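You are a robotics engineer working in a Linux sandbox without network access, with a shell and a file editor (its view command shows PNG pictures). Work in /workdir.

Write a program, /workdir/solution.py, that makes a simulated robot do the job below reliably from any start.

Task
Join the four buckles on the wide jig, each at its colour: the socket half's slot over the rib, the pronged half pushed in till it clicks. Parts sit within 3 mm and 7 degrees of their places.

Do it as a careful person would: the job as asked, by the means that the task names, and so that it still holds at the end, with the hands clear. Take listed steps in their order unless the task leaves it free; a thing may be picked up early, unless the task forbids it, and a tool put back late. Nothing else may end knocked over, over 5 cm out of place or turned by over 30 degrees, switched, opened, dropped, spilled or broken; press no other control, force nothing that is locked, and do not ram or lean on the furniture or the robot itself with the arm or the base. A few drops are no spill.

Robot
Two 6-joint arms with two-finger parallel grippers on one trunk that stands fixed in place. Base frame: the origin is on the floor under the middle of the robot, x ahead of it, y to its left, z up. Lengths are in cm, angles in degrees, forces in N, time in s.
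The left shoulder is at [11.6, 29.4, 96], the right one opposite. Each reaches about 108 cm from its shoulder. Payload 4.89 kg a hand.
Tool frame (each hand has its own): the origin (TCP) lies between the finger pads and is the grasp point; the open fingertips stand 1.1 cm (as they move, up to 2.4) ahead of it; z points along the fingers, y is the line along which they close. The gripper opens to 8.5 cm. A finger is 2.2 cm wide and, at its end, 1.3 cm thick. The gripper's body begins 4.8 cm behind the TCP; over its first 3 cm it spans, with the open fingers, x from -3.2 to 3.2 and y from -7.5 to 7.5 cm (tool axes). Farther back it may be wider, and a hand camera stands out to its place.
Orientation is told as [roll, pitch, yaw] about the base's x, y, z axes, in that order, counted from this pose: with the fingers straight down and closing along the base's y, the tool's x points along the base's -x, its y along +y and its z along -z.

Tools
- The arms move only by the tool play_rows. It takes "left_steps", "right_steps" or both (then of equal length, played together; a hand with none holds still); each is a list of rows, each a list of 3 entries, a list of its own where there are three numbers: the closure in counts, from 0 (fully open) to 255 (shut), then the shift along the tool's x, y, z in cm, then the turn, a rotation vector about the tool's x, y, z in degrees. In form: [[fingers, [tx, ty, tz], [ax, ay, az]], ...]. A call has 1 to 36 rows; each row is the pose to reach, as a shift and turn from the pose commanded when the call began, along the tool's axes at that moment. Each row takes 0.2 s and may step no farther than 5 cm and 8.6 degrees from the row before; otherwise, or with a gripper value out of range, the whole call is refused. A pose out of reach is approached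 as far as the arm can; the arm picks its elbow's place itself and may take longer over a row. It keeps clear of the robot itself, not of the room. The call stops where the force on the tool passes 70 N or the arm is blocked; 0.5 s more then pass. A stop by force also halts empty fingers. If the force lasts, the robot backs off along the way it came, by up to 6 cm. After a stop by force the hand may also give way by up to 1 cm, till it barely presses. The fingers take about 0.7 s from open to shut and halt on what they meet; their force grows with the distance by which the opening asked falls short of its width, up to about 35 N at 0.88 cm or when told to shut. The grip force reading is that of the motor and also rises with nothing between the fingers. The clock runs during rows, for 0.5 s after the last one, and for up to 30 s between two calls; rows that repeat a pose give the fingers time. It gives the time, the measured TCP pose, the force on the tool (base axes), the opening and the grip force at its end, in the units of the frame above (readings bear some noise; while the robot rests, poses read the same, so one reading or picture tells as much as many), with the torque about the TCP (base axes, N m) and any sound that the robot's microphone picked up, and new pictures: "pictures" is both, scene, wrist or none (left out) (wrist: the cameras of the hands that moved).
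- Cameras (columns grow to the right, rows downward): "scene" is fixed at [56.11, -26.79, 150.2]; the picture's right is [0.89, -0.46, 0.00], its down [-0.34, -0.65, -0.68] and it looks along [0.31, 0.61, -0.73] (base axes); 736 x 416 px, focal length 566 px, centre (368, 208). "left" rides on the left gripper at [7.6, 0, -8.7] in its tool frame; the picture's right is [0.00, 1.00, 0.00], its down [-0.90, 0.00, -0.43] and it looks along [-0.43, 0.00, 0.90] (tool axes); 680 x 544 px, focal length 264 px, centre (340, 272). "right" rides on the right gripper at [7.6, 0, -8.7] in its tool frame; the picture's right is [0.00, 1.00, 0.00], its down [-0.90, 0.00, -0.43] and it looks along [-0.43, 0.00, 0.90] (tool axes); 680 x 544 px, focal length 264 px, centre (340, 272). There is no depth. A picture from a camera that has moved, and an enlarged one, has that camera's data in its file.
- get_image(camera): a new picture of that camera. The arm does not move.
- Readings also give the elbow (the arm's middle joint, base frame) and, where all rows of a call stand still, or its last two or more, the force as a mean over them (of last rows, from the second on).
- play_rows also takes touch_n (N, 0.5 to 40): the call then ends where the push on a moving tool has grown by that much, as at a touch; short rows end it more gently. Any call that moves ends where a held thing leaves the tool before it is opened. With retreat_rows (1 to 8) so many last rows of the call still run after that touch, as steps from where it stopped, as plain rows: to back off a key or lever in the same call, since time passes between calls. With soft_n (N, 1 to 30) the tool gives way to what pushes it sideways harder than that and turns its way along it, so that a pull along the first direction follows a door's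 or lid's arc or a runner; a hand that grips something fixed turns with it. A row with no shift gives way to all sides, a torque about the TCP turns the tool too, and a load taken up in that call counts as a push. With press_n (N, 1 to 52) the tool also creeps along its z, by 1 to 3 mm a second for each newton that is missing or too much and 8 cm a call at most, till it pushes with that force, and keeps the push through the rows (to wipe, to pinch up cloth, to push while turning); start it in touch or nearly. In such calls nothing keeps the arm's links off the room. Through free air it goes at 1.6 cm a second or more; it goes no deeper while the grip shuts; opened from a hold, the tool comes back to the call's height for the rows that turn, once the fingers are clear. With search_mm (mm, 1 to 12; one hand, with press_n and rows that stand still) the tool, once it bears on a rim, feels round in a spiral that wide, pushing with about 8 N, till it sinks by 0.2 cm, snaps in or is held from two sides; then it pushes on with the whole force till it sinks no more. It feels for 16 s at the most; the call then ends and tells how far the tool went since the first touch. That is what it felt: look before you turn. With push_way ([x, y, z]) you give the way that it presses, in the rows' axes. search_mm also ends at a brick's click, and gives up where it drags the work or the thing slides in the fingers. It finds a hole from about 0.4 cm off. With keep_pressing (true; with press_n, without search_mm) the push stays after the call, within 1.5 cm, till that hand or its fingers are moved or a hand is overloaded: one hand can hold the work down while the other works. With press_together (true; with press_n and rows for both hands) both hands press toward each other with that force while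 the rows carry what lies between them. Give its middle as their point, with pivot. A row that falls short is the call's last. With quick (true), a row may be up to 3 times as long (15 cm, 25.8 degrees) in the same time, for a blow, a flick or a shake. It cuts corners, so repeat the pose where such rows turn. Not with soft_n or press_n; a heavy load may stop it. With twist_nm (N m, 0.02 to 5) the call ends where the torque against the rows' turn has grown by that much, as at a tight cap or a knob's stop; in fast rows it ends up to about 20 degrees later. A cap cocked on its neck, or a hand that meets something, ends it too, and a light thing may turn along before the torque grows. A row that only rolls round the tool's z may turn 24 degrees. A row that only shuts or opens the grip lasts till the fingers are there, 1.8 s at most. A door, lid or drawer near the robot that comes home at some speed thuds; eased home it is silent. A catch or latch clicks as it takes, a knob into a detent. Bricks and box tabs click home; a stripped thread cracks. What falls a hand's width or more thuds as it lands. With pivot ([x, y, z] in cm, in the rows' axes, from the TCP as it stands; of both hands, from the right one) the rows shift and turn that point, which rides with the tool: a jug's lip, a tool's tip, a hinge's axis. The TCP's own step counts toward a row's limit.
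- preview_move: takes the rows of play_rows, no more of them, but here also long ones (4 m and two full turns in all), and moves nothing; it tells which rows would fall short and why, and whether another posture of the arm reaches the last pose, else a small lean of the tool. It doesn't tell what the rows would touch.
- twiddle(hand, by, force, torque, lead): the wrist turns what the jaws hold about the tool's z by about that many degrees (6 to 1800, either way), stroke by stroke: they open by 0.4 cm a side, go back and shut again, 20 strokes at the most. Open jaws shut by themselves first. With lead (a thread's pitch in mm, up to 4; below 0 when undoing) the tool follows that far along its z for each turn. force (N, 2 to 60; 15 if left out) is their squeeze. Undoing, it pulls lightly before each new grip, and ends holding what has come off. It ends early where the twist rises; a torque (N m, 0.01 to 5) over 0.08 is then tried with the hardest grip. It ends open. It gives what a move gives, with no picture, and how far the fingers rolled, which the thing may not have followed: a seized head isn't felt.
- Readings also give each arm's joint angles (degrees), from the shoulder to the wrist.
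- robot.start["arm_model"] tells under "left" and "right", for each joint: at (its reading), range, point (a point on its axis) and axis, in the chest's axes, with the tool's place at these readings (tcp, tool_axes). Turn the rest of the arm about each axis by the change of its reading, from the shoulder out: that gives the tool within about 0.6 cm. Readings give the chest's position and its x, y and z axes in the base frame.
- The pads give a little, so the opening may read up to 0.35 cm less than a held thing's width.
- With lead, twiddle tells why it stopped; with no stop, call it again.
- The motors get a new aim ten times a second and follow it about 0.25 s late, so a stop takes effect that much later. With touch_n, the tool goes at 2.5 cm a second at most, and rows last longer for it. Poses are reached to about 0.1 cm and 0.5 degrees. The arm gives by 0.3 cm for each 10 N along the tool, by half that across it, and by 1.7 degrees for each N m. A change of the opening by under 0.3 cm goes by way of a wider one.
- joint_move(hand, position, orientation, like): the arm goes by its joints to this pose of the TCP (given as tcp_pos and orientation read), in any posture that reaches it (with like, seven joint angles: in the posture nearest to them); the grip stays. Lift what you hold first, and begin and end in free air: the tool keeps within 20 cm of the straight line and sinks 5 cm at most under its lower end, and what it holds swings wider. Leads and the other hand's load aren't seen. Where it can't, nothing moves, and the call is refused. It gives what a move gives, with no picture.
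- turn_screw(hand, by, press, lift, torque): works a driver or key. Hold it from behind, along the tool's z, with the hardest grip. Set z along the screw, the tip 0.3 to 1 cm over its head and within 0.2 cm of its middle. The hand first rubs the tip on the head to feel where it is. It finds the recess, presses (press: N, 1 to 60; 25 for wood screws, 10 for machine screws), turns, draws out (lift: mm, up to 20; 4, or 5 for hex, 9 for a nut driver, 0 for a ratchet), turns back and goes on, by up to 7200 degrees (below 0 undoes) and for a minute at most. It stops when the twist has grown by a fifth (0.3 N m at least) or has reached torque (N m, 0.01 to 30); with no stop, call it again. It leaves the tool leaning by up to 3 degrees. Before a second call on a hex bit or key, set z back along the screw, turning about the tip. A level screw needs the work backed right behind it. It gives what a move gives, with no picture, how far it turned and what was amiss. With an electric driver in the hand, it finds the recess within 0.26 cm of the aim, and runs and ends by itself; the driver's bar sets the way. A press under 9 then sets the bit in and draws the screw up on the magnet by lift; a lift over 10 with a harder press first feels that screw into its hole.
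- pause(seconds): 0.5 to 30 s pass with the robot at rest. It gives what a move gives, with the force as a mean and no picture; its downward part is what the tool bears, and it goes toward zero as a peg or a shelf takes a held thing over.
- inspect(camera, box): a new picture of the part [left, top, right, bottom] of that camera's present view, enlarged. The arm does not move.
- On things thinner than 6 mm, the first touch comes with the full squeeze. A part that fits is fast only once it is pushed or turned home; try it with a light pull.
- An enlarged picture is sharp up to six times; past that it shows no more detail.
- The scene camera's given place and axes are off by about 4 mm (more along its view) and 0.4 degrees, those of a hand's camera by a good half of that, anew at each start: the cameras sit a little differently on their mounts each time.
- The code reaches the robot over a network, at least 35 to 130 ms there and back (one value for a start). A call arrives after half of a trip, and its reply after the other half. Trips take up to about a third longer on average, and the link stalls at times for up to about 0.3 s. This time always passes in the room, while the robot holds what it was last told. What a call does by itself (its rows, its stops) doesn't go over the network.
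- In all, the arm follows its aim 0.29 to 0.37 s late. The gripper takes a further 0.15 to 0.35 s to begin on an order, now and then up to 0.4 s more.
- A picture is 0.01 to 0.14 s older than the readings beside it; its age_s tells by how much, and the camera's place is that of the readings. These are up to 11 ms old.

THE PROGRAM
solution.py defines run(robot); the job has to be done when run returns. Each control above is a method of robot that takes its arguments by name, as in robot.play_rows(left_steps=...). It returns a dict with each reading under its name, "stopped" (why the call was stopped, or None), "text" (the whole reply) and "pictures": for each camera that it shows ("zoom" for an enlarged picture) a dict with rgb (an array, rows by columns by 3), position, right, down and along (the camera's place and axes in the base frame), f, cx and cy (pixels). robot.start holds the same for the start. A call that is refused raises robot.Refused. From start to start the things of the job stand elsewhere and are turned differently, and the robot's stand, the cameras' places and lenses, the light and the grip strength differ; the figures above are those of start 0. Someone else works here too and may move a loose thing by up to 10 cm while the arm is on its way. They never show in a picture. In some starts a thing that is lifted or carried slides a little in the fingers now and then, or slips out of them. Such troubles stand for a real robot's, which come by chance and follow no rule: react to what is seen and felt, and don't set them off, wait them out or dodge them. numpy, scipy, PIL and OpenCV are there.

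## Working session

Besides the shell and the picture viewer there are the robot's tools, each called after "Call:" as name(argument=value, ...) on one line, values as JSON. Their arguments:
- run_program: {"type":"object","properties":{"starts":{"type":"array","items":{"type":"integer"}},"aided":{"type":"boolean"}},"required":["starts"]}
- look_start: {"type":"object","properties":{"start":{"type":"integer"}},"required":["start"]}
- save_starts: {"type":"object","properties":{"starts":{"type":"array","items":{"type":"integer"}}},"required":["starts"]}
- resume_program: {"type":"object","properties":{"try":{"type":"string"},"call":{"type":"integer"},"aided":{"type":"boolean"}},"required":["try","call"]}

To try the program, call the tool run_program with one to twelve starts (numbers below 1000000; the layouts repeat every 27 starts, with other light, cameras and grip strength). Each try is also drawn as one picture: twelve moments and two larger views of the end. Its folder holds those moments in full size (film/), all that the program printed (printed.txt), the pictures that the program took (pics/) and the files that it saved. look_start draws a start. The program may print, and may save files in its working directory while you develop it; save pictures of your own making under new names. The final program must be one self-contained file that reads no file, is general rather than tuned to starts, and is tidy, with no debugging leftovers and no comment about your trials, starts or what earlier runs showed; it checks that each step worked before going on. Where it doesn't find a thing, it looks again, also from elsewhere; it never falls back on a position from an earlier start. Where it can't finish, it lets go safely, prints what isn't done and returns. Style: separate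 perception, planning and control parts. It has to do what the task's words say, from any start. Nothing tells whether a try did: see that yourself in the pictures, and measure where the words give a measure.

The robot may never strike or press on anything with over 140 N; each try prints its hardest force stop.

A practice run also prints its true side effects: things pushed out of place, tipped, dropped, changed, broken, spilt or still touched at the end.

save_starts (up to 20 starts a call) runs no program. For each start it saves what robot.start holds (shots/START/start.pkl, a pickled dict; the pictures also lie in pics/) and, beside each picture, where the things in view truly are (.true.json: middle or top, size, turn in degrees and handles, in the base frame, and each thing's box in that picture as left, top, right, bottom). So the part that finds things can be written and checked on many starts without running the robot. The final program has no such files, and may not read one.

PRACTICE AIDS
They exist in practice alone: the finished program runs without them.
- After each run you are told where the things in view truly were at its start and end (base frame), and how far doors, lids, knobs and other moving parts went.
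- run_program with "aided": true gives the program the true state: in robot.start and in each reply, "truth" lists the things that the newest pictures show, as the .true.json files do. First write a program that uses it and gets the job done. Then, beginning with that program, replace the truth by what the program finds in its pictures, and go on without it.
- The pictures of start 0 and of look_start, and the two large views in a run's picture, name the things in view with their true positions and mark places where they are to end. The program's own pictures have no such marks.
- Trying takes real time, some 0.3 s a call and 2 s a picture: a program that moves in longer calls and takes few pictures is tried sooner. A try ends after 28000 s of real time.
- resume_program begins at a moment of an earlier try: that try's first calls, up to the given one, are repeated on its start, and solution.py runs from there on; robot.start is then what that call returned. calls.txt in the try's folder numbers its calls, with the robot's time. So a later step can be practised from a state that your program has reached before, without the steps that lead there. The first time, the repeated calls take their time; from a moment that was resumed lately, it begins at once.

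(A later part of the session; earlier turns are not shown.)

View /workdir/dev/ends_022.png

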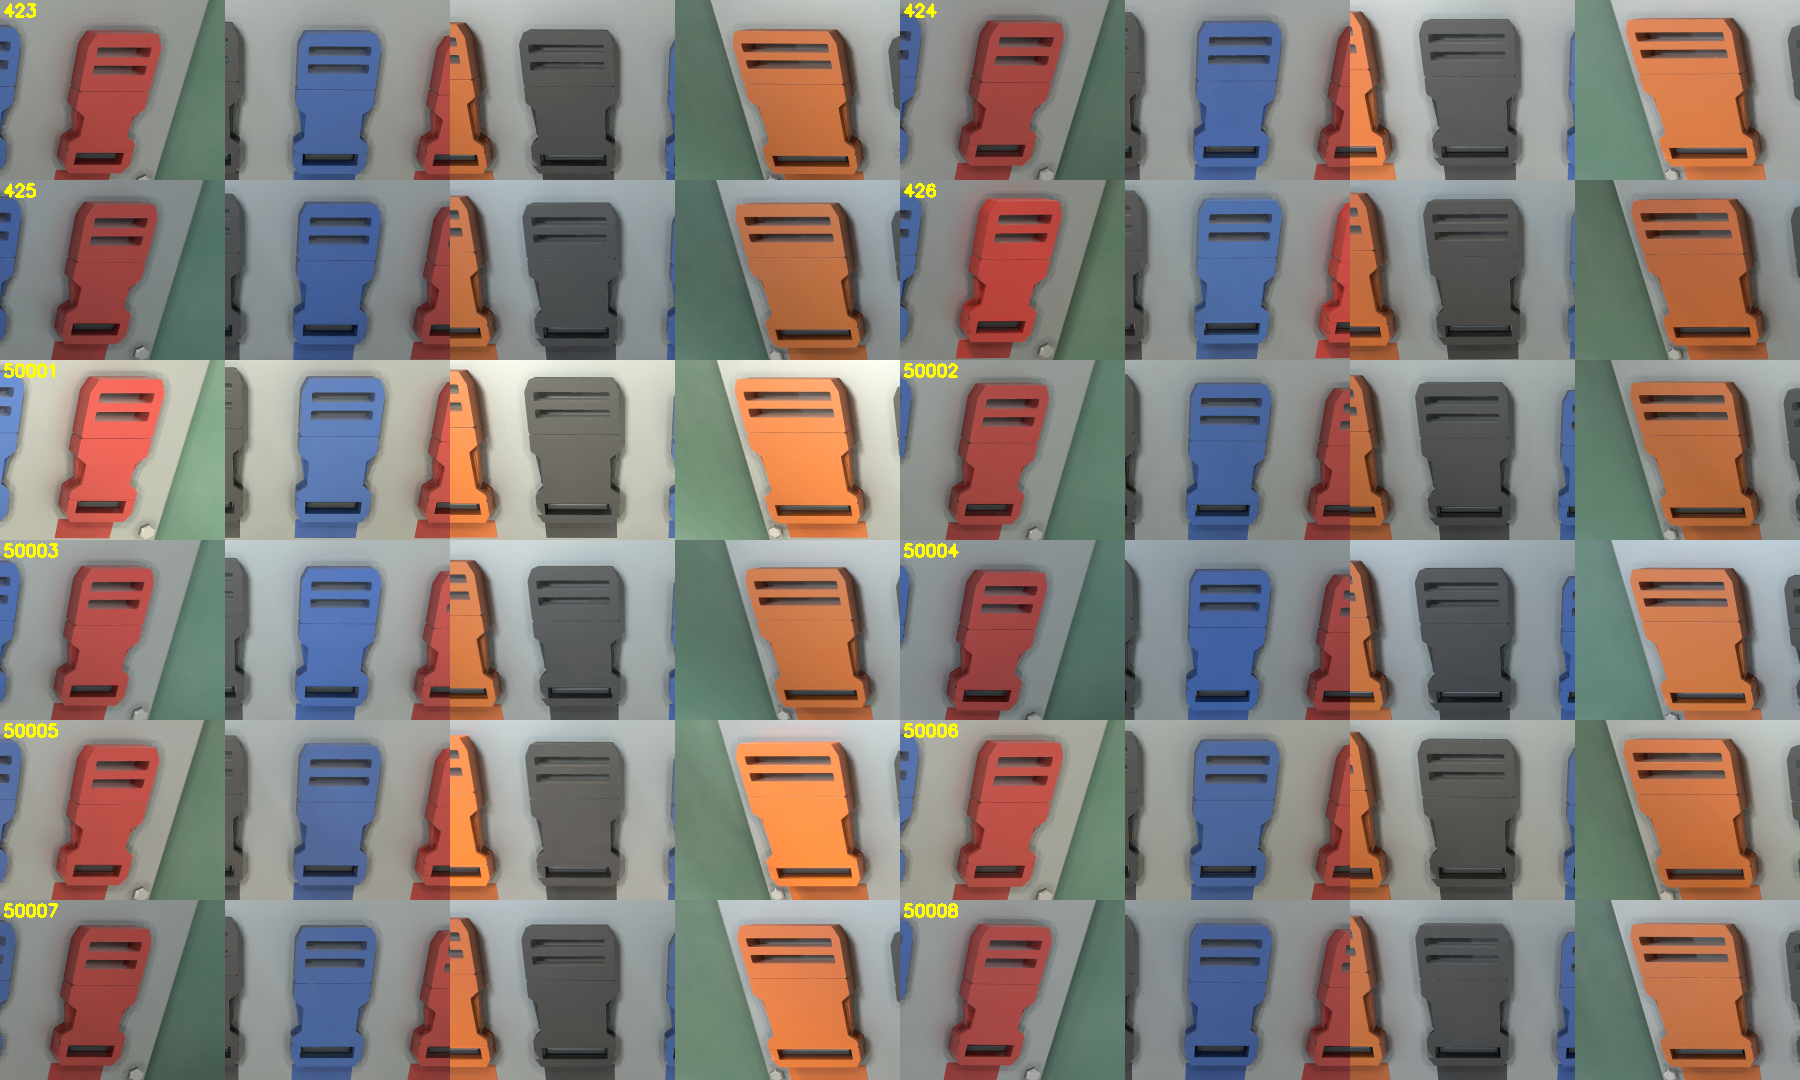

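Call:
run_program(starts=[50009,50010,50011,50012,50013,50014,50015,50016,50017,50018,50019,50020])

```text
start 50009: the program ran to its end; ended at 356 s after 194 calls; force stops 0; side effects: none; picture: runs/023_start50009/film.png
truly, at the start (base frame, cm): buckle socket half middle [74.7, -31.7, 74.6], turned -109.0 degrees; buckle socket half middle [93.0, -14.4, 74.6], turned -132.0 degrees; buckle socket half middle [68.4, -43.7, 74.6], turned -164.0 degrees; buckle socket half middle [85.2, -23.1, 74.6], turned -123.0 degrees; buckle prong half middle [76.5, -17.2, 74.6], turned -150.0 degrees; buckle prong half middle [62.0, -38.5, 74.6], turned -127.0 degrees; buckle prong half middle [81.7, -12.0, 74.6], turned -119.0 degrees; buckle prong half middle [71.7, -22.9, 74.6], turned -135.0 degrees; large lock plunger middle [49.3, -54.5, 76.1], turned -135.0 degrees; large lock shell middle [55.6, -60.9, 76.4], turned -135.0 degrees; large lock plunger middle [44.0, -59.8, 76.1], turned -135.0 degrees; large lock shell middle [50.3, -66.2, 76.4], turned -135.0 degrees; lock parts board middle [47.1, -62.9, 75.6], turned -135.0 degrees; large lock plunger middle [38.7, -65.1, 76.1], turned -135.0 degrees; large lock shell middle [45.0, -71.5, 76.4], turned -135.0 degrees; large lock spring middle [41.8, -68.2, 75.7], turned -135.0 degrees
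truly, at the end (base frame, cm): buckle socket half middle [100.8, -32.5, 75.6], turned -135.0 degrees; buckle socket half middle [95.9, -37.2, 75.6], turned -135.0 degrees; buckle socket half middle [90.7, -42.2, 75.6], turned -135.0 degrees; buckle socket half middle [85.0, -47.6, 75.6], turned -135.0 degrees; buckle prong half middle [99.2, -30.9, 75.6], turned -135.0 degrees; buckle prong half middle [94.3, -35.6, 75.6], turned -135.0 degrees; buckle prong half middle [89.1, -40.6, 75.6], turned -135.0 degrees; buckle prong half middle [83.4, -46.0, 75.6], turned -135.0 degrees; leaflet middle [107.4, -51.9, 87.3], turned -134.0 degrees
red pronged half: it does not click in
All four buckles are joined.

start 50010: the program ran to its end; ended at 424 s after 234 calls; force stops 0; side effects: none; picture: runs/023_start50010/film.png
truly, at the start (base frame, cm): buckle socket half middle [76.2, -28.5, 74.6], turned -158.0 degrees; buckle socket half middle [92.2, -19.9, 74.6], turned -114.0 degrees; buckle socket half middle [74.2, -50.6, 74.6], turned -120.0 degrees; buckle socket half middle [86.1, -24.2, 74.6], turned -123.0 degrees; buckle prong half middle [77.7, -18.2, 74.6], turned -107.0 degrees; buckle prong half middle [64.4, -43.2, 74.6], turned -128.0 degrees; buckle prong half middle [93.7, -10.2, 74.6], turned -150.0 degrees; buckle prong half middle [68.7, -24.2, 74.6], turned -134.0 degrees; large lock plunger middle [49.3, -54.5, 76.1], turned -135.0 degrees; large lock plunger middle [44.0, -59.8, 76.1], turned -135.0 degrees; large lock shell middle [55.6, -60.9, 76.4], turned -135.0 degrees; large lock shell middle [50.3, -66.2, 76.4], turned -135.0 degrees; lock parts board middle [47.1, -62.9, 75.6], turned -135.0 degrees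; large lock plunger middle [38.7, -65.1, 76.1], turned -135.0 degrees; large lock spring middle [41.8, -68.2, 75.7], turned -135.0 degrees; large lock shell middle [45.0, -71.5, 76.4], turned -135.0 degrees
truly, at the end (base frame, cm): buckle socket half middle [100.8, -32.5, 75.6], turned -135.0 degrees; buckle socket half middle [95.9, -37.2, 75.6], turned -135.0 degrees; buckle socket half middle [90.7, -42.2, 75.6], turned -135.0 degrees; buckle socket half middle [85.1, -47.5, 75.6], turned -135.0 degrees; buckle prong half middle [99.2, -30.9, 75.6], turned -135.0 degrees; buckle prong half middle [94.3, -35.6, 75.6], turned -135.0 degrees; buckle prong half middle [89.1, -40.6, 75.6], turned -135.0 degrees; buckle prong half middle [83.5, -45.9, 75.6], turned -135.0 degrees
black pronged half: it is not between the fingers
All four buckles are joined.

start 50011: the program ran to its end; ended at 305 s after 167 calls; force stops 0; side effects: none; picture: runs/023_start50011/film.png
truly, at the start (base frame, cm): buckle socket half middle [81.6, -33.3, 74.6], turned -142.0 degrees; buckle socket half middle [102.3, -17.0, 74.6], turned -108.0 degrees; buckle socket half middle [71.2, -43.1, 74.6], turned -171.0 degrees; buckle socket half middle [83.5, -25.1, 74.6], turned -131.0 degrees; buckle prong half middle [82.5, -14.6, 74.6], turned -146.0 degrees; buckle prong half middle [60.9, -41.3, 74.6], turned -131.0 degrees; buckle prong half middle [88.0, -10.1, 74.6], turned -115.0 degrees; buckle prong half middle [71.6, -22.2, 74.6], turned -144.0 degrees; large lock plunger middle [49.3, -54.5, 76.1], turned -135.0 degrees; large lock plunger middle [44.0, -59.8, 76.1], turned -135.0 degrees; large lock shell middle [55.6, -60.9, 76.4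], turned -135.0 degrees; large lock spring middle [47.1, -62.9, 75.7], turned -135.0 degrees; lock parts board middle [47.1, -62.9, 75.6], turned -135.0 degrees; large lock shell middle [50.3, -66.2, 76.4], turned -135.0 degrees; large lock plunger middle [38.7, -65.1, 76.1], turned -135.0 degrees; large lock spring middle [41.8, -68.2, 75.7], turned -135.0 degrees
truly, at the end (base frame, cm): buckle socket half middle [100.9, -32.5, 75.6], turned -136.0 degrees; buckle socket half middle [95.9, -37.3, 75.6], turned -135.0 degrees; buckle socket half middle [90.7, -42.2, 75.6], turned -135.0 degrees; buckle socket half middle [85.0, -47.6, 75.6], turned -135.0 degrees; buckle prong half middle [99.3, -30.8, 75.6], turned -136.0 degrees; buckle prong half middle [94.3, -35.6, 75.6], turned -135.0 degrees; buckle prong half middle [89.1, -40.6, 75.6], turned -135.0 degrees; buckle prong half middle [83.4, -46.0, 75.6], turned -135.0 degrees; leaflet middle [107.8, -50.1, 87.3], turned -128.0 degrees
All four buckles are joined.

start 50012: the program ran to its end; ended at 395 s after 209 calls; force stops 0; side effects: none; picture: runs/023_start50012/film.png
truly, at the start (base frame, cm): buckle socket half middle [77.4, 18.8, 74.6], turned -49.0 degrees; buckle socket half middle [83.8, 48.6, 74.6], turned -78.0 degrees; buckle socket half middle [88.2, 5.5, 74.6], turned -94.0 degrees; buckle socket half middle [79.8, 32.2, 74.6], turned -82.0 degrees; buckle prong half middle [67.2, 30.3, 74.6], turned -84.0 degrees; buckle prong half middle [67.5, 13.3, 74.6], turned -117.0 degrees; buckle prong half middle [66.7, 39.4, 74.6], turned -53.0 degrees; buckle prong half middle [68.6, 22.0, 74.6], turned -79.0 degrees; large lock plunger middle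 [73.4, -13.7, 76.1], turned -90.0 degrees; large lock plunger middle [73.4, -21.2, 76.1], turned -90.0 degrees; large lock shell middle [82.4, -13.7, 76.4], turned -90.0 degrees; lock parts board middle [77.8, -21.2, 75.6], turned -90.0 degrees; large lock plunger middle [73.4, -28.7, 76.1], turned -90.0 degrees; large lock shell middle [82.4, -21.2, 76.4], turned -90.0 degrees
truly, at the end (base frame, cm): buckle socket half middle [94.3, 38.3, 75.6], turned -90.0 degrees; buckle socket half middle [94.2, 31.5, 75.6], turned -90.0 degrees; buckle socket half middle [94.0, 24.3, 75.6], turned -90.0 degrees; buckle socket half middle [93.8, 16.5, 75.6], turned -90.0 degrees; buckle prong half middle [92.0, 38.3, 75.6], turned -90.0 degrees; buckle prong half middle [91.9, 31.5, 75.6], turned -90.0 degrees; buckle prong half middle [91.7, 24.3, 75.6], turned -90.0 degrees; buckle prong half middle [91.5, 16.5, 75.6], turned -90.0 degrees; large lock plunger middle [73.4, -13.7, 76.1], turned -90.0 degrees; large lock plunger middle [73.4, -21.2, 76.1], turned -90.0 degrees; leaflet middle [113.8, 29.0, 87.3], turned -86.0 degrees
black socket half: it is not between the fingers
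black socket half: it is not between the fingers
All four buckles are joined.

start 50013: the program ran to its end; ended at 377 s after 198 calls; force stops 0; side effects: none; picture: runs/023_start50013/film.png
truly, at the start (base frame, cm): buckle socket half middle [79.8, -26.7, 74.6], turned -146.0 degrees; buckle socket half middle [100.5, -11.2, 74.6], turned -118.0 degrees; buckle socket half middle [75.0, -42.6, 74.6], turned -130.0 degrees; buckle socket half middle [85.6, -21.7, 74.6], turned -139.0 degrees; buckle prong half middle [92.3, -16.6, 74.6], turned -139.0 degrees; buckle prong half middle [63.4, -30.6, 74.6], turned -132.0 degrees; buckle prong half middle [89.6, -7.4, 74.6], turned -134.0 degrees; buckle prong half middle [73.0, -22.2, 74.6], turned -142.0 degrees; large lock plunger middle [52.8, -51.0, 76.1], turned -135.0 degrees; large lock spring middle [55.9, -54.1, 75.7], turned -135.0 degrees; large lock shell middle [59.2, -57.3, 76.4], turned -135.0 degrees; large lock plunger middle [47.5, -56.3, 76.1], turned -135.0 degrees; large lock spring middle [50.6, -59.4, 75.7], turned -135.0 degrees; large lock shell middle [53.9, -62.7, 76.4], turned -135.0 degrees; lock parts board middle [50.6, -59.4, 75.6], turned -135.0 degrees; large lock plunger middle [42.2, -61.6, 76.1], turned -135.0 degrees
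truly, at the end (base frame, cm): buckle socket half middle [104.4, -28.9, 75.6], turned -135.0 degrees; buckle socket half middle [99.4, -33.7, 75.6], turned -135.0 degrees; buckle socket half middle [94.3, -38.6, 75.6], turned -135.0 degrees; buckle socket half middle [88.6, -44.0, 75.6], turned -135.0 degrees; buckle prong half middle [102.8, -27.3, 75.6], turned -135.0 degrees; buckle prong half middle [97.8, -32.1, 75.6], turned -135.0 degrees; buckle prong half middle [92.6, -37.0, 75.6], turned -135.0 degrees; buckle prong half middle [87.0, -42.4, 75.6], turned -135.0 degrees; leaflet middle [115.5, -44.9, 87.3], turned -137.0 degrees
orange socket half: it is not between the fingers
All four buckles are joined.

start 50014: the program ran to its end; ended at 373 s after 200 calls; force stops 0; side effects: none; picture: runs/023_start50014/film.png
truly, at the start (base frame, cm): buckle socket half middle [85.5, -28.9, 74.6], turned -107.0 degrees; buckle socket half middle [95.9, -10.5, 74.6], turned -134.0 degrees; buckle socket half middle [73.7, -34.4, 74.6], turned -157.0 degrees; buckle socket half middle [89.5, -20.8, 74.6], turned -111.0 degrees; buckle prong half middle [84.1, -13.7, 74.6], turned -129.0 degrees; buckle prong half middle [63.5, -36.0, 74.6], turned -137.0 degrees; buckle prong half middle [87.7, -7.1, 74.6], turned -146.0 degrees; buckle prong half middle [74.3, -21.4, 74.6], turned -152.0 degrees; large lock shell middle [59.2, -57.3, 76.4], turned -135.0 degrees; large lock plunger middle [52.8, -51.0, 76.1], turned -135.0 degrees; large lock shell middle [53.9, -62.7, 76.4], turned -135.0 degrees; large lock spring middle [50.6, -59.4, 75.7], turned -135.0 degrees; large lock plunger middle [47.5, -56.3, 76.1], turned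 -135.0 degrees; lock parts board middle [50.6, -59.4, 75.6], turned -135.0 degrees; large lock shell middle [48.6, -68.0, 76.4], turned -135.0 degrees; large lock spring middle [45.3, -64.7, 75.7], turned -135.0 degrees
truly, at the end (base frame, cm): buckle socket half middle [104.4, -28.9, 75.6], turned -135.0 degrees; buckle socket half middle [99.5, -33.7, 75.6], turned -135.0 degrees; buckle socket half middle [94.3, -38.6, 75.6], turned -135.0 degrees; buckle socket half middle [88.6, -44.0, 75.6], turned -135.0 degrees; buckle prong half middle [102.8, -27.3, 75.6], turned -135.0 degrees; buckle prong half middle [97.8, -32.1, 75.6], turned -135.0 degrees; buckle prong half middle [92.6, -37.0, 75.6], turned -135.0 degrees; buckle prong half middle [87.0, -42.4, 75.6], turned -135.0 degrees; leaflet middle [109.2, -51.6, 87.3], turned -126.0 degrees
red pronged half: the arm was stopped: stopped in row 7 (right hand): the held thing left the tool; the commanded pose is now the measured one
All four buckles are joined.

start 50015: the program ran to its end; ended at 319 s after 169 calls; force stops 0; side effects: none; picture: runs/023_start50015/film.png
truly, at the start (base frame, cm): buckle socket half middle [77.3, -36.0, 74.6], turned -143.0 degrees; buckle socket half middle [100.3, -16.7, 74.6], turned -139.0 degrees; buckle socket half middle [73.9, -48.8, 74.6], turned -168.0 degrees; buckle socket half middle [86.7, -24.2, 74.6], turned -130.0 degrees; buckle prong half middle [76.4, -19.7, 74.6], turned -163.0 degrees; buckle prong half middle [65.0, -41.7, 74.6], turned -168.0 degrees; buckle prong half middle [88.3, -8.8, 74.6], turned -166.0 degrees; buckle prong half middle [71.6, -26.0, 74.6], turned -145.0 degrees; large lock plunger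 middle [49.3, -54.5, 76.1], turned -135.0 degrees; large lock plunger middle [44.0, -59.8, 76.1], turned -135.0 degrees; large lock shell middle [55.6, -60.9, 76.4], turned -135.0 degrees; large lock spring middle [47.1, -62.9, 75.7], turned -135.0 degrees; large lock shell middle [50.3, -66.2, 76.4], turned -135.0 degrees; lock parts board middle [47.1, -62.9, 75.6], turned -135.0 degrees; large lock plunger middle [38.7, -65.1, 76.1], turned -135.0 degrees; large lock spring middle [41.8, -68.2, 75.7], turned -135.0 degrees
truly, at the end (base frame, cm): buckle socket half middle [100.8, -32.5, 75.6], turned -135.0 degrees; buckle socket half middle [95.9, -37.2, 75.6], turned -135.0 degrees; buckle socket half middle [90.7, -42.2, 75.6], turned -135.0 degrees; buckle socket half middle [85.1, -47.5, 75.6], turned -135.0 degrees; buckle prong half middle [99.2, -30.9, 75.6], turned -135.0 degrees; buckle prong half middle [94.3, -35.6, 75.6], turned -135.0 degrees; buckle prong half middle [89.1, -40.5, 75.6], turned -135.0 degrees; buckle prong half middle [83.5, -45.9, 75.6], turned -135.0 degrees
All four buckles are joined.

start 50016: the program ran to its end; ended at 323 s after 178 calls; force stops 0; side effects: none; picture: runs/023_start50016/film.png
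truly, at the start (base frame, cm): buckle socket half middle [77.2, -33.0, 74.6], turned -142.0 degrees; buckle socket half middle [91.8, -21.1, 74.6], turned -134.0 degrees; buckle socket half middle [71.7, -38.3, 74.6], turned -103.0 degrees; buckle socket half middle [85.9, -25.5, 74.6], turned -138.0 degrees; buckle prong half middle [87.8, -14.4, 74.6], turned -108.0 degrees; buckle prong half middle [62.5, -41.5, 74.6], turned -148.0 degrees; buckle prong half middle [96.8, -12.5, 74.6], turned -119.0 degrees; buckle prong half middle [72.9, -23.4, 74.6], turned -146.0 degrees; large lock plunger middle [49.3, -54.5, 76.1], turned -135.0 degrees; large lock shell middle [55.6, -60.9, 76.4], turned -135.0 degrees; large lock plunger middle [44.0, -59.8, 76.1], turned -135.0 degrees; large lock spring middle [47.1, -62.9, 75.7], turned -135.0 degrees; large lock shell middle [50.3, -66.2, 76.4], turned -135.0 degrees; lock parts board middle [47.1, -62.9, 75.6], turned -135.0 degrees; large lock plunger middle [38.7, -65.1, 76.1], turned -135.0 degrees; large lock spring middle [41.8, -68.2, 75.7], turned -135.0 degrees
truly, at the end (base frame, cm): buckle socket half middle [100.8, -32.5, 75.6], turned -135.0 degrees; buckle socket half middle [95.9, -37.2, 75.6], turned -135.0 degrees; buckle socket half middle [90.6, -42.2, 75.6], turned -135.0 degrees; buckle socket half middle [85.1, -47.5, 75.6], turned -135.0 degrees; buckle prong half middle [99.2, -30.9, 75.6], turned -135.0 degrees; buckle prong half middle [94.3, -35.6, 75.6], turned -135.0 degrees; buckle prong half middle [89.0, -40.6, 75.6], turned -135.0 degrees; buckle prong half middle [83.5, -45.9, 75.6], turned -135.0 degrees; leaflet middle [105.3, -51.2, 87.3], turned -135.0 degrees
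All four buckles are joined.

start 50017: the program ran to its end; ended at 348 s after 187 calls; force stops 0; side effects: none; picture: runs/023_start50017/film.png
truly, at the start (base frame, cm): buckle socket half middle [80.1, 23.2, 74.6], turned -68.0 degrees; buckle socket half middle [86.2, 45.3, 74.6], turned -84.0 degrees; buckle socket half middle [76.9, 8.6, 74.6], turned -66.0 degrees; buckle socket half middle [80.8, 30.5, 74.6], turned -96.0 degrees; buckle prong half middle [80.3, 39.1, 74.6], turned -102.0 degrees; buckle prong half middle [67.9, 9.5, 74.6], turned -105.0 degrees; buckle prong half middle [68.5, 40.2, 74.6], turned -109.0 degrees; buckle prong half middle [70.5, 21.1, 74.6], turned -95.0 degrees; large lock plunger middle [73.4, -13.7, 76.1], turned -90.0 degrees; large lock plunger middle [73.4, -21.2, 76.1], turned -90.0 degrees; large lock shell middle [82.4, -13.7, 76.4], turned -90.0 degrees; lock parts board middle [77.8, -21.2, 75.6], turned -90.0 degrees; large lock plunger middle [73.4, -28.7, 76.1], turned -90.0 degrees; large lock shell middle [82.4, -21.2, 76.4], turned -90.0 degrees; large lock shell middle [82.4, -28.7, 76.4], turned -90.0 degrees
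truly, at the end (base frame, cm): buckle socket half middle [94.3, 38.2, 75.6], turned -90.0 degrees; buckle socket half middle [94.2, 31.4, 75.6], turned -90.0 degrees; buckle socket half middle [94.0, 24.3, 75.6], turned -90.0 degrees; buckle socket half middle [93.8, 16.4, 75.6], turned -90.0 degrees; buckle prong half middle [92.0, 38.2, 75.6], turned -90.0 degrees; buckle prong half middle [91.9, 31.4, 75.6], turned -90.0 degrees; buckle prong half middle [91.7, 24.3, 75.6], turned -90.0 degrees; buckle prong half middle [91.5, 16.4, 75.6], turned -90.0 degrees; leaflet middle [109.9, 31.8, 87.3], turned -81.0 degrees; large lock plunger middle [73.4, -13.7, 76.1], turned -90.0 degrees; large lock plunger middle [73.4, -21.2, 76.1], turned -90.0 degrees; large lock plunger middle [73.4, -28.7, 76.1], turned -90.0 degrees
All four buckles are joined.

start 50018: the program ran to its end; ended at 325 s after 172 calls; force stops 0; side effects: none; picture: runs/023_start50018/film.png
truly, at the start (base frame, cm): buckle socket half middle [71.3, -39.8, 74.6], turned -111.0 degrees; buckle socket half middle [82.9, -27.0, 74.6], turned -122.0 degrees; buckle socket half middle [65.4, -49.1, 74.6], turned -133.0 degrees; buckle socket half middle [78.2, -34.9, 74.6], turned -134.0 degrees; buckle prong half middle [70.8, -26.9, 74.6], turned -107.0 degrees; buckle prong half middle [56.7, -40.6, 74.6], turned -124.0 degrees; buckle prong half middle [90.9, -21.6, 74.6], turned -121.0 degrees; buckle prong half middle [65.4, -32.1, 74.6], turned -142.0 degrees; large lock shell middle [48.6, -68.0, 76.4], turned -135.0 degrees; large lock plunger middle [42.2, -61.6, 76.1], turned -135.0 degrees; large lock shell middle [43.3, -73.3, 76.4], turned -135.0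 degrees; large lock spring middle [40.0, -70.0, 75.7], turned -135.0 degrees; large lock plunger middle [36.9, -66.9, 76.1], turned -135.0 degrees; lock parts board middle [40.0, -70.0, 75.6], turned -135.0 degrees; large lock shell middle [38.0, -78.6, 76.4], turned -135.0 degrees; large lock spring middle [34.7, -75.3, 75.7], turned -135.0 degrees
truly, at the end (base frame, cm): buckle socket half middle [93.7, -39.6, 75.6], turned -135.0 degrees; buckle socket half middle [88.9, -44.3, 75.6], turned -135.0 degrees; buckle socket half middle [83.6, -49.2, 75.6], turned -135.0 degrees; buckle socket half middle [78.0, -54.6, 75.6], turned -135.0 degrees; buckle prong half middle [92.1, -38.0, 75.6], turned -135.0 degrees; buckle prong half middle [87.3, -42.6, 75.6], turned -135.0 degrees; buckle prong half middle [82.0, -47.6, 75.6], turned -135.0 degrees; buckle prong half middle [76.4, -53.0, 75.6], turned -135.0 degrees
All four buckles are joined.

start 50019: the program ran to its end; ended at 460 s after 230 calls; force stops 0; side effects: none; picture: runs/023_start50019/film.png
truly, at the start (base frame, cm): buckle socket half middle [66.7, -45.2, 74.6], turned -143.0 degrees; buckle socket half middle [83.7, -23.2, 74.6], turned -119.0 degrees; buckle socket half middle [60.5, -50.1, 74.6], turned -97.0 degrees; buckle socket half middle [78.0, -36.4, 74.6], turned -133.0 degrees; buckle prong half middle [74.2, -23.2, 74.6], turned -112.0 degrees; buckle prong half middle [55.0, -37.7, 74.6], turned -140.0 degrees; buckle prong half middle [93.0, -20.0, 74.6], turned -124.0 degrees; buckle prong half middle [64.7, -31.7, 74.6], turned -158.0 degrees; large lock shell middle [48.6, -68.0, 76.4], turned -135.0 degrees; large lock spring middle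 [45.3, -64.7, 75.7], turned -135.0 degrees; large lock plunger middle [42.2, -61.6, 76.1], turned -135.0 degrees; large lock shell middle [43.3, -73.3, 76.4], turned -135.0 degrees; large lock spring middle [40.0, -70.0, 75.7], turned -135.0 degrees; large lock plunger middle [36.9, -66.9, 76.1], turned -135.0 degrees; lock parts board middle [40.0, -70.0, 75.6], turned -135.0 degrees; large lock shell middle [38.0, -78.6, 76.4], turned -135.0 degrees
truly, at the end (base frame, cm): buckle socket half middle [93.7, -39.6, 75.6], turned -135.0 degrees; buckle socket half middle [88.9, -44.3, 75.6], turned -135.0 degrees; buckle socket half middle [83.6, -49.3, 75.6], turned -135.0 degrees; buckle socket half middle [78.0, -54.7, 75.6], turned -135.0 degrees; buckle prong half middle [92.1, -38.0, 75.6], turned -135.0 degrees; buckle prong half middle [87.3, -42.6, 75.6], turned -135.0 degrees; buckle prong half middle [81.9, -47.7, 75.6], turned -135.0 degrees; buckle prong half middle [76.3, -53.0, 75.6], turned -135.0 degrees; leaflet middle [98.6, -59.7, 87.3], turned -135.0 degrees
black socket half: the arm was stopped: stopped in row 8 (right hand): the held thing left the tool; the commanded pose is now the measured one
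black socket half: the arm was stopped: stopped in row 6 (right hand): the held thing left the tool; the commanded pose is now the measured one
black pronged half: it is not between the fingers
All four buckles are joined.

start 50020: the program ran to its end; ended at 358 s after 197 calls; force stops 0; side effects: none; picture: runs/023_start50020/film.png
truly, at the start (base frame, cm): buckle socket half middle [74.8, -33.8, 74.6], turned -131.0 degrees; buckle socket half middle [101.2, -23.7, 74.6], turned -129.0 degrees; buckle socket half middle [73.5, -51.6, 74.6], turned -113.0 degrees; buckle socket half middle [83.7, -27.0, 74.6], turned -121.0 degrees; buckle prong half middle [79.0, -17.0, 74.6], turned -131.0 degrees; buckle prong half middle [65.4, -34.6, 74.6], turned -156.0 degrees; buckle prong half middle [87.6, -10.4, 74.6], turned -125.0 degrees; buckle prong half middle [69.9, -23.5, 74.6], turned -129.0 degrees; large lock shell middle [55.6, -60.9, 76.4], turned -135.0 degrees; large lock plunger middle [49.3, -54.5, 76.1], turned -135.0 degrees; large lock shell middle [50.3, -66.2, 76.4], turned -135.0 degrees; large lock plunger middle [44.0, -59.8, 76.1], turned -135.0 degrees; lock parts board middle [47.1, -62.9, 75.6], turned -135.0 degrees; large lock shell middle [45.0, -71.5, 76.4], turned -135.0 degrees; large lock plunger middle [38.7, -65.1, 76.1], turned -135.0 degrees; leaflet middle [69.8, -85.6, 87.3], turned -135.0 degrees
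truly, at the end (base frame, cm): buckle socket half middle [100.8, -32.5, 75.6], turned -135.0 degrees; buckle socket half middle [96.0, -37.2, 75.6], turned -135.0 degrees; buckle socket half middle [90.7, -42.1, 75.6], turned -135.0 degrees; buckle socket half middle [85.0, -47.5, 75.6], turned -135.0 degrees; buckle prong half middle [99.2, -30.9, 75.6], turned -135.0 degrees; buckle prong half middle [94.3, -35.6, 75.6], turned -135.0 degrees; buckle prong half middle [89.1, -40.5, 75.6], turned -135.0 degrees; buckle prong half middle [69.9, -23.5, 74.6], turned -129.0 degrees; leaflet middle [109.2, -47.3, 87.3], turned -129.0 degrees
Not fitted: orange pronged half
```

```bash
cd /workdir; ls runs/023_start50020 runs/023_start50020/pics | head -80; cat runs/023_start50020/printed.txt; wc -l src/*.py
```

```text
runs/023_start50020:
calls.txt
film
film.png
pics
printed.txt
solution.py

runs/023_start50020/pics:
000_left.json
000_left.png
000_right.json
000_right.png
000_scene.json
000_scene.png
004_right.json
004_right.png
006_right.json
006_right.png
009_right.json
009_right.png
011_right.json
011_right.png
014_right.json
014_right.png
018_zoom.json
018_zoom.png
019_zoom.json
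019_zoom.png
022_zoom.json
022_zoom.png
023_zoom.json
023_zoom.png
026_zoom.json
026_zoom.png
027_zoom.json
027_zoom.png
031_zoom.json
031_zoom.png
045_zoom.json
045_zoom.png
054_zoom.json
054_zoom.png
058_zoom.json
058_zoom.png
068_zoom.json
068_zoom.png
074_zoom.json
074_zoom.png
077_zoom.json
077_zoom.png
086_zoom.json
086_zoom.png
096_zoom.json
096_zoom.png
100_zoom.json
100_zoom.png
109_zoom.json
109_zoom.png
118_zoom.json
118_zoom.png
120_zoom.json
120_zoom.png
122_zoom.json
122_zoom.png
130_zoom.json
130_zoom.png
143_zoom.json
143_zoom.png
145_zoom.json
145_zoom.png
156_zoom.json
156_zoom.png
169_zoom.json
169_zoom.png
171_zoom.json
171_zoom.png
182_zoom.json
182_zoom.png
192_zoom.json
Not fitted: orange pronged half
  251 src/a_model.py
  500 src/b_perception.py
  289 src/c_planning.py
  441 src/d_control.py
 1481 total
```

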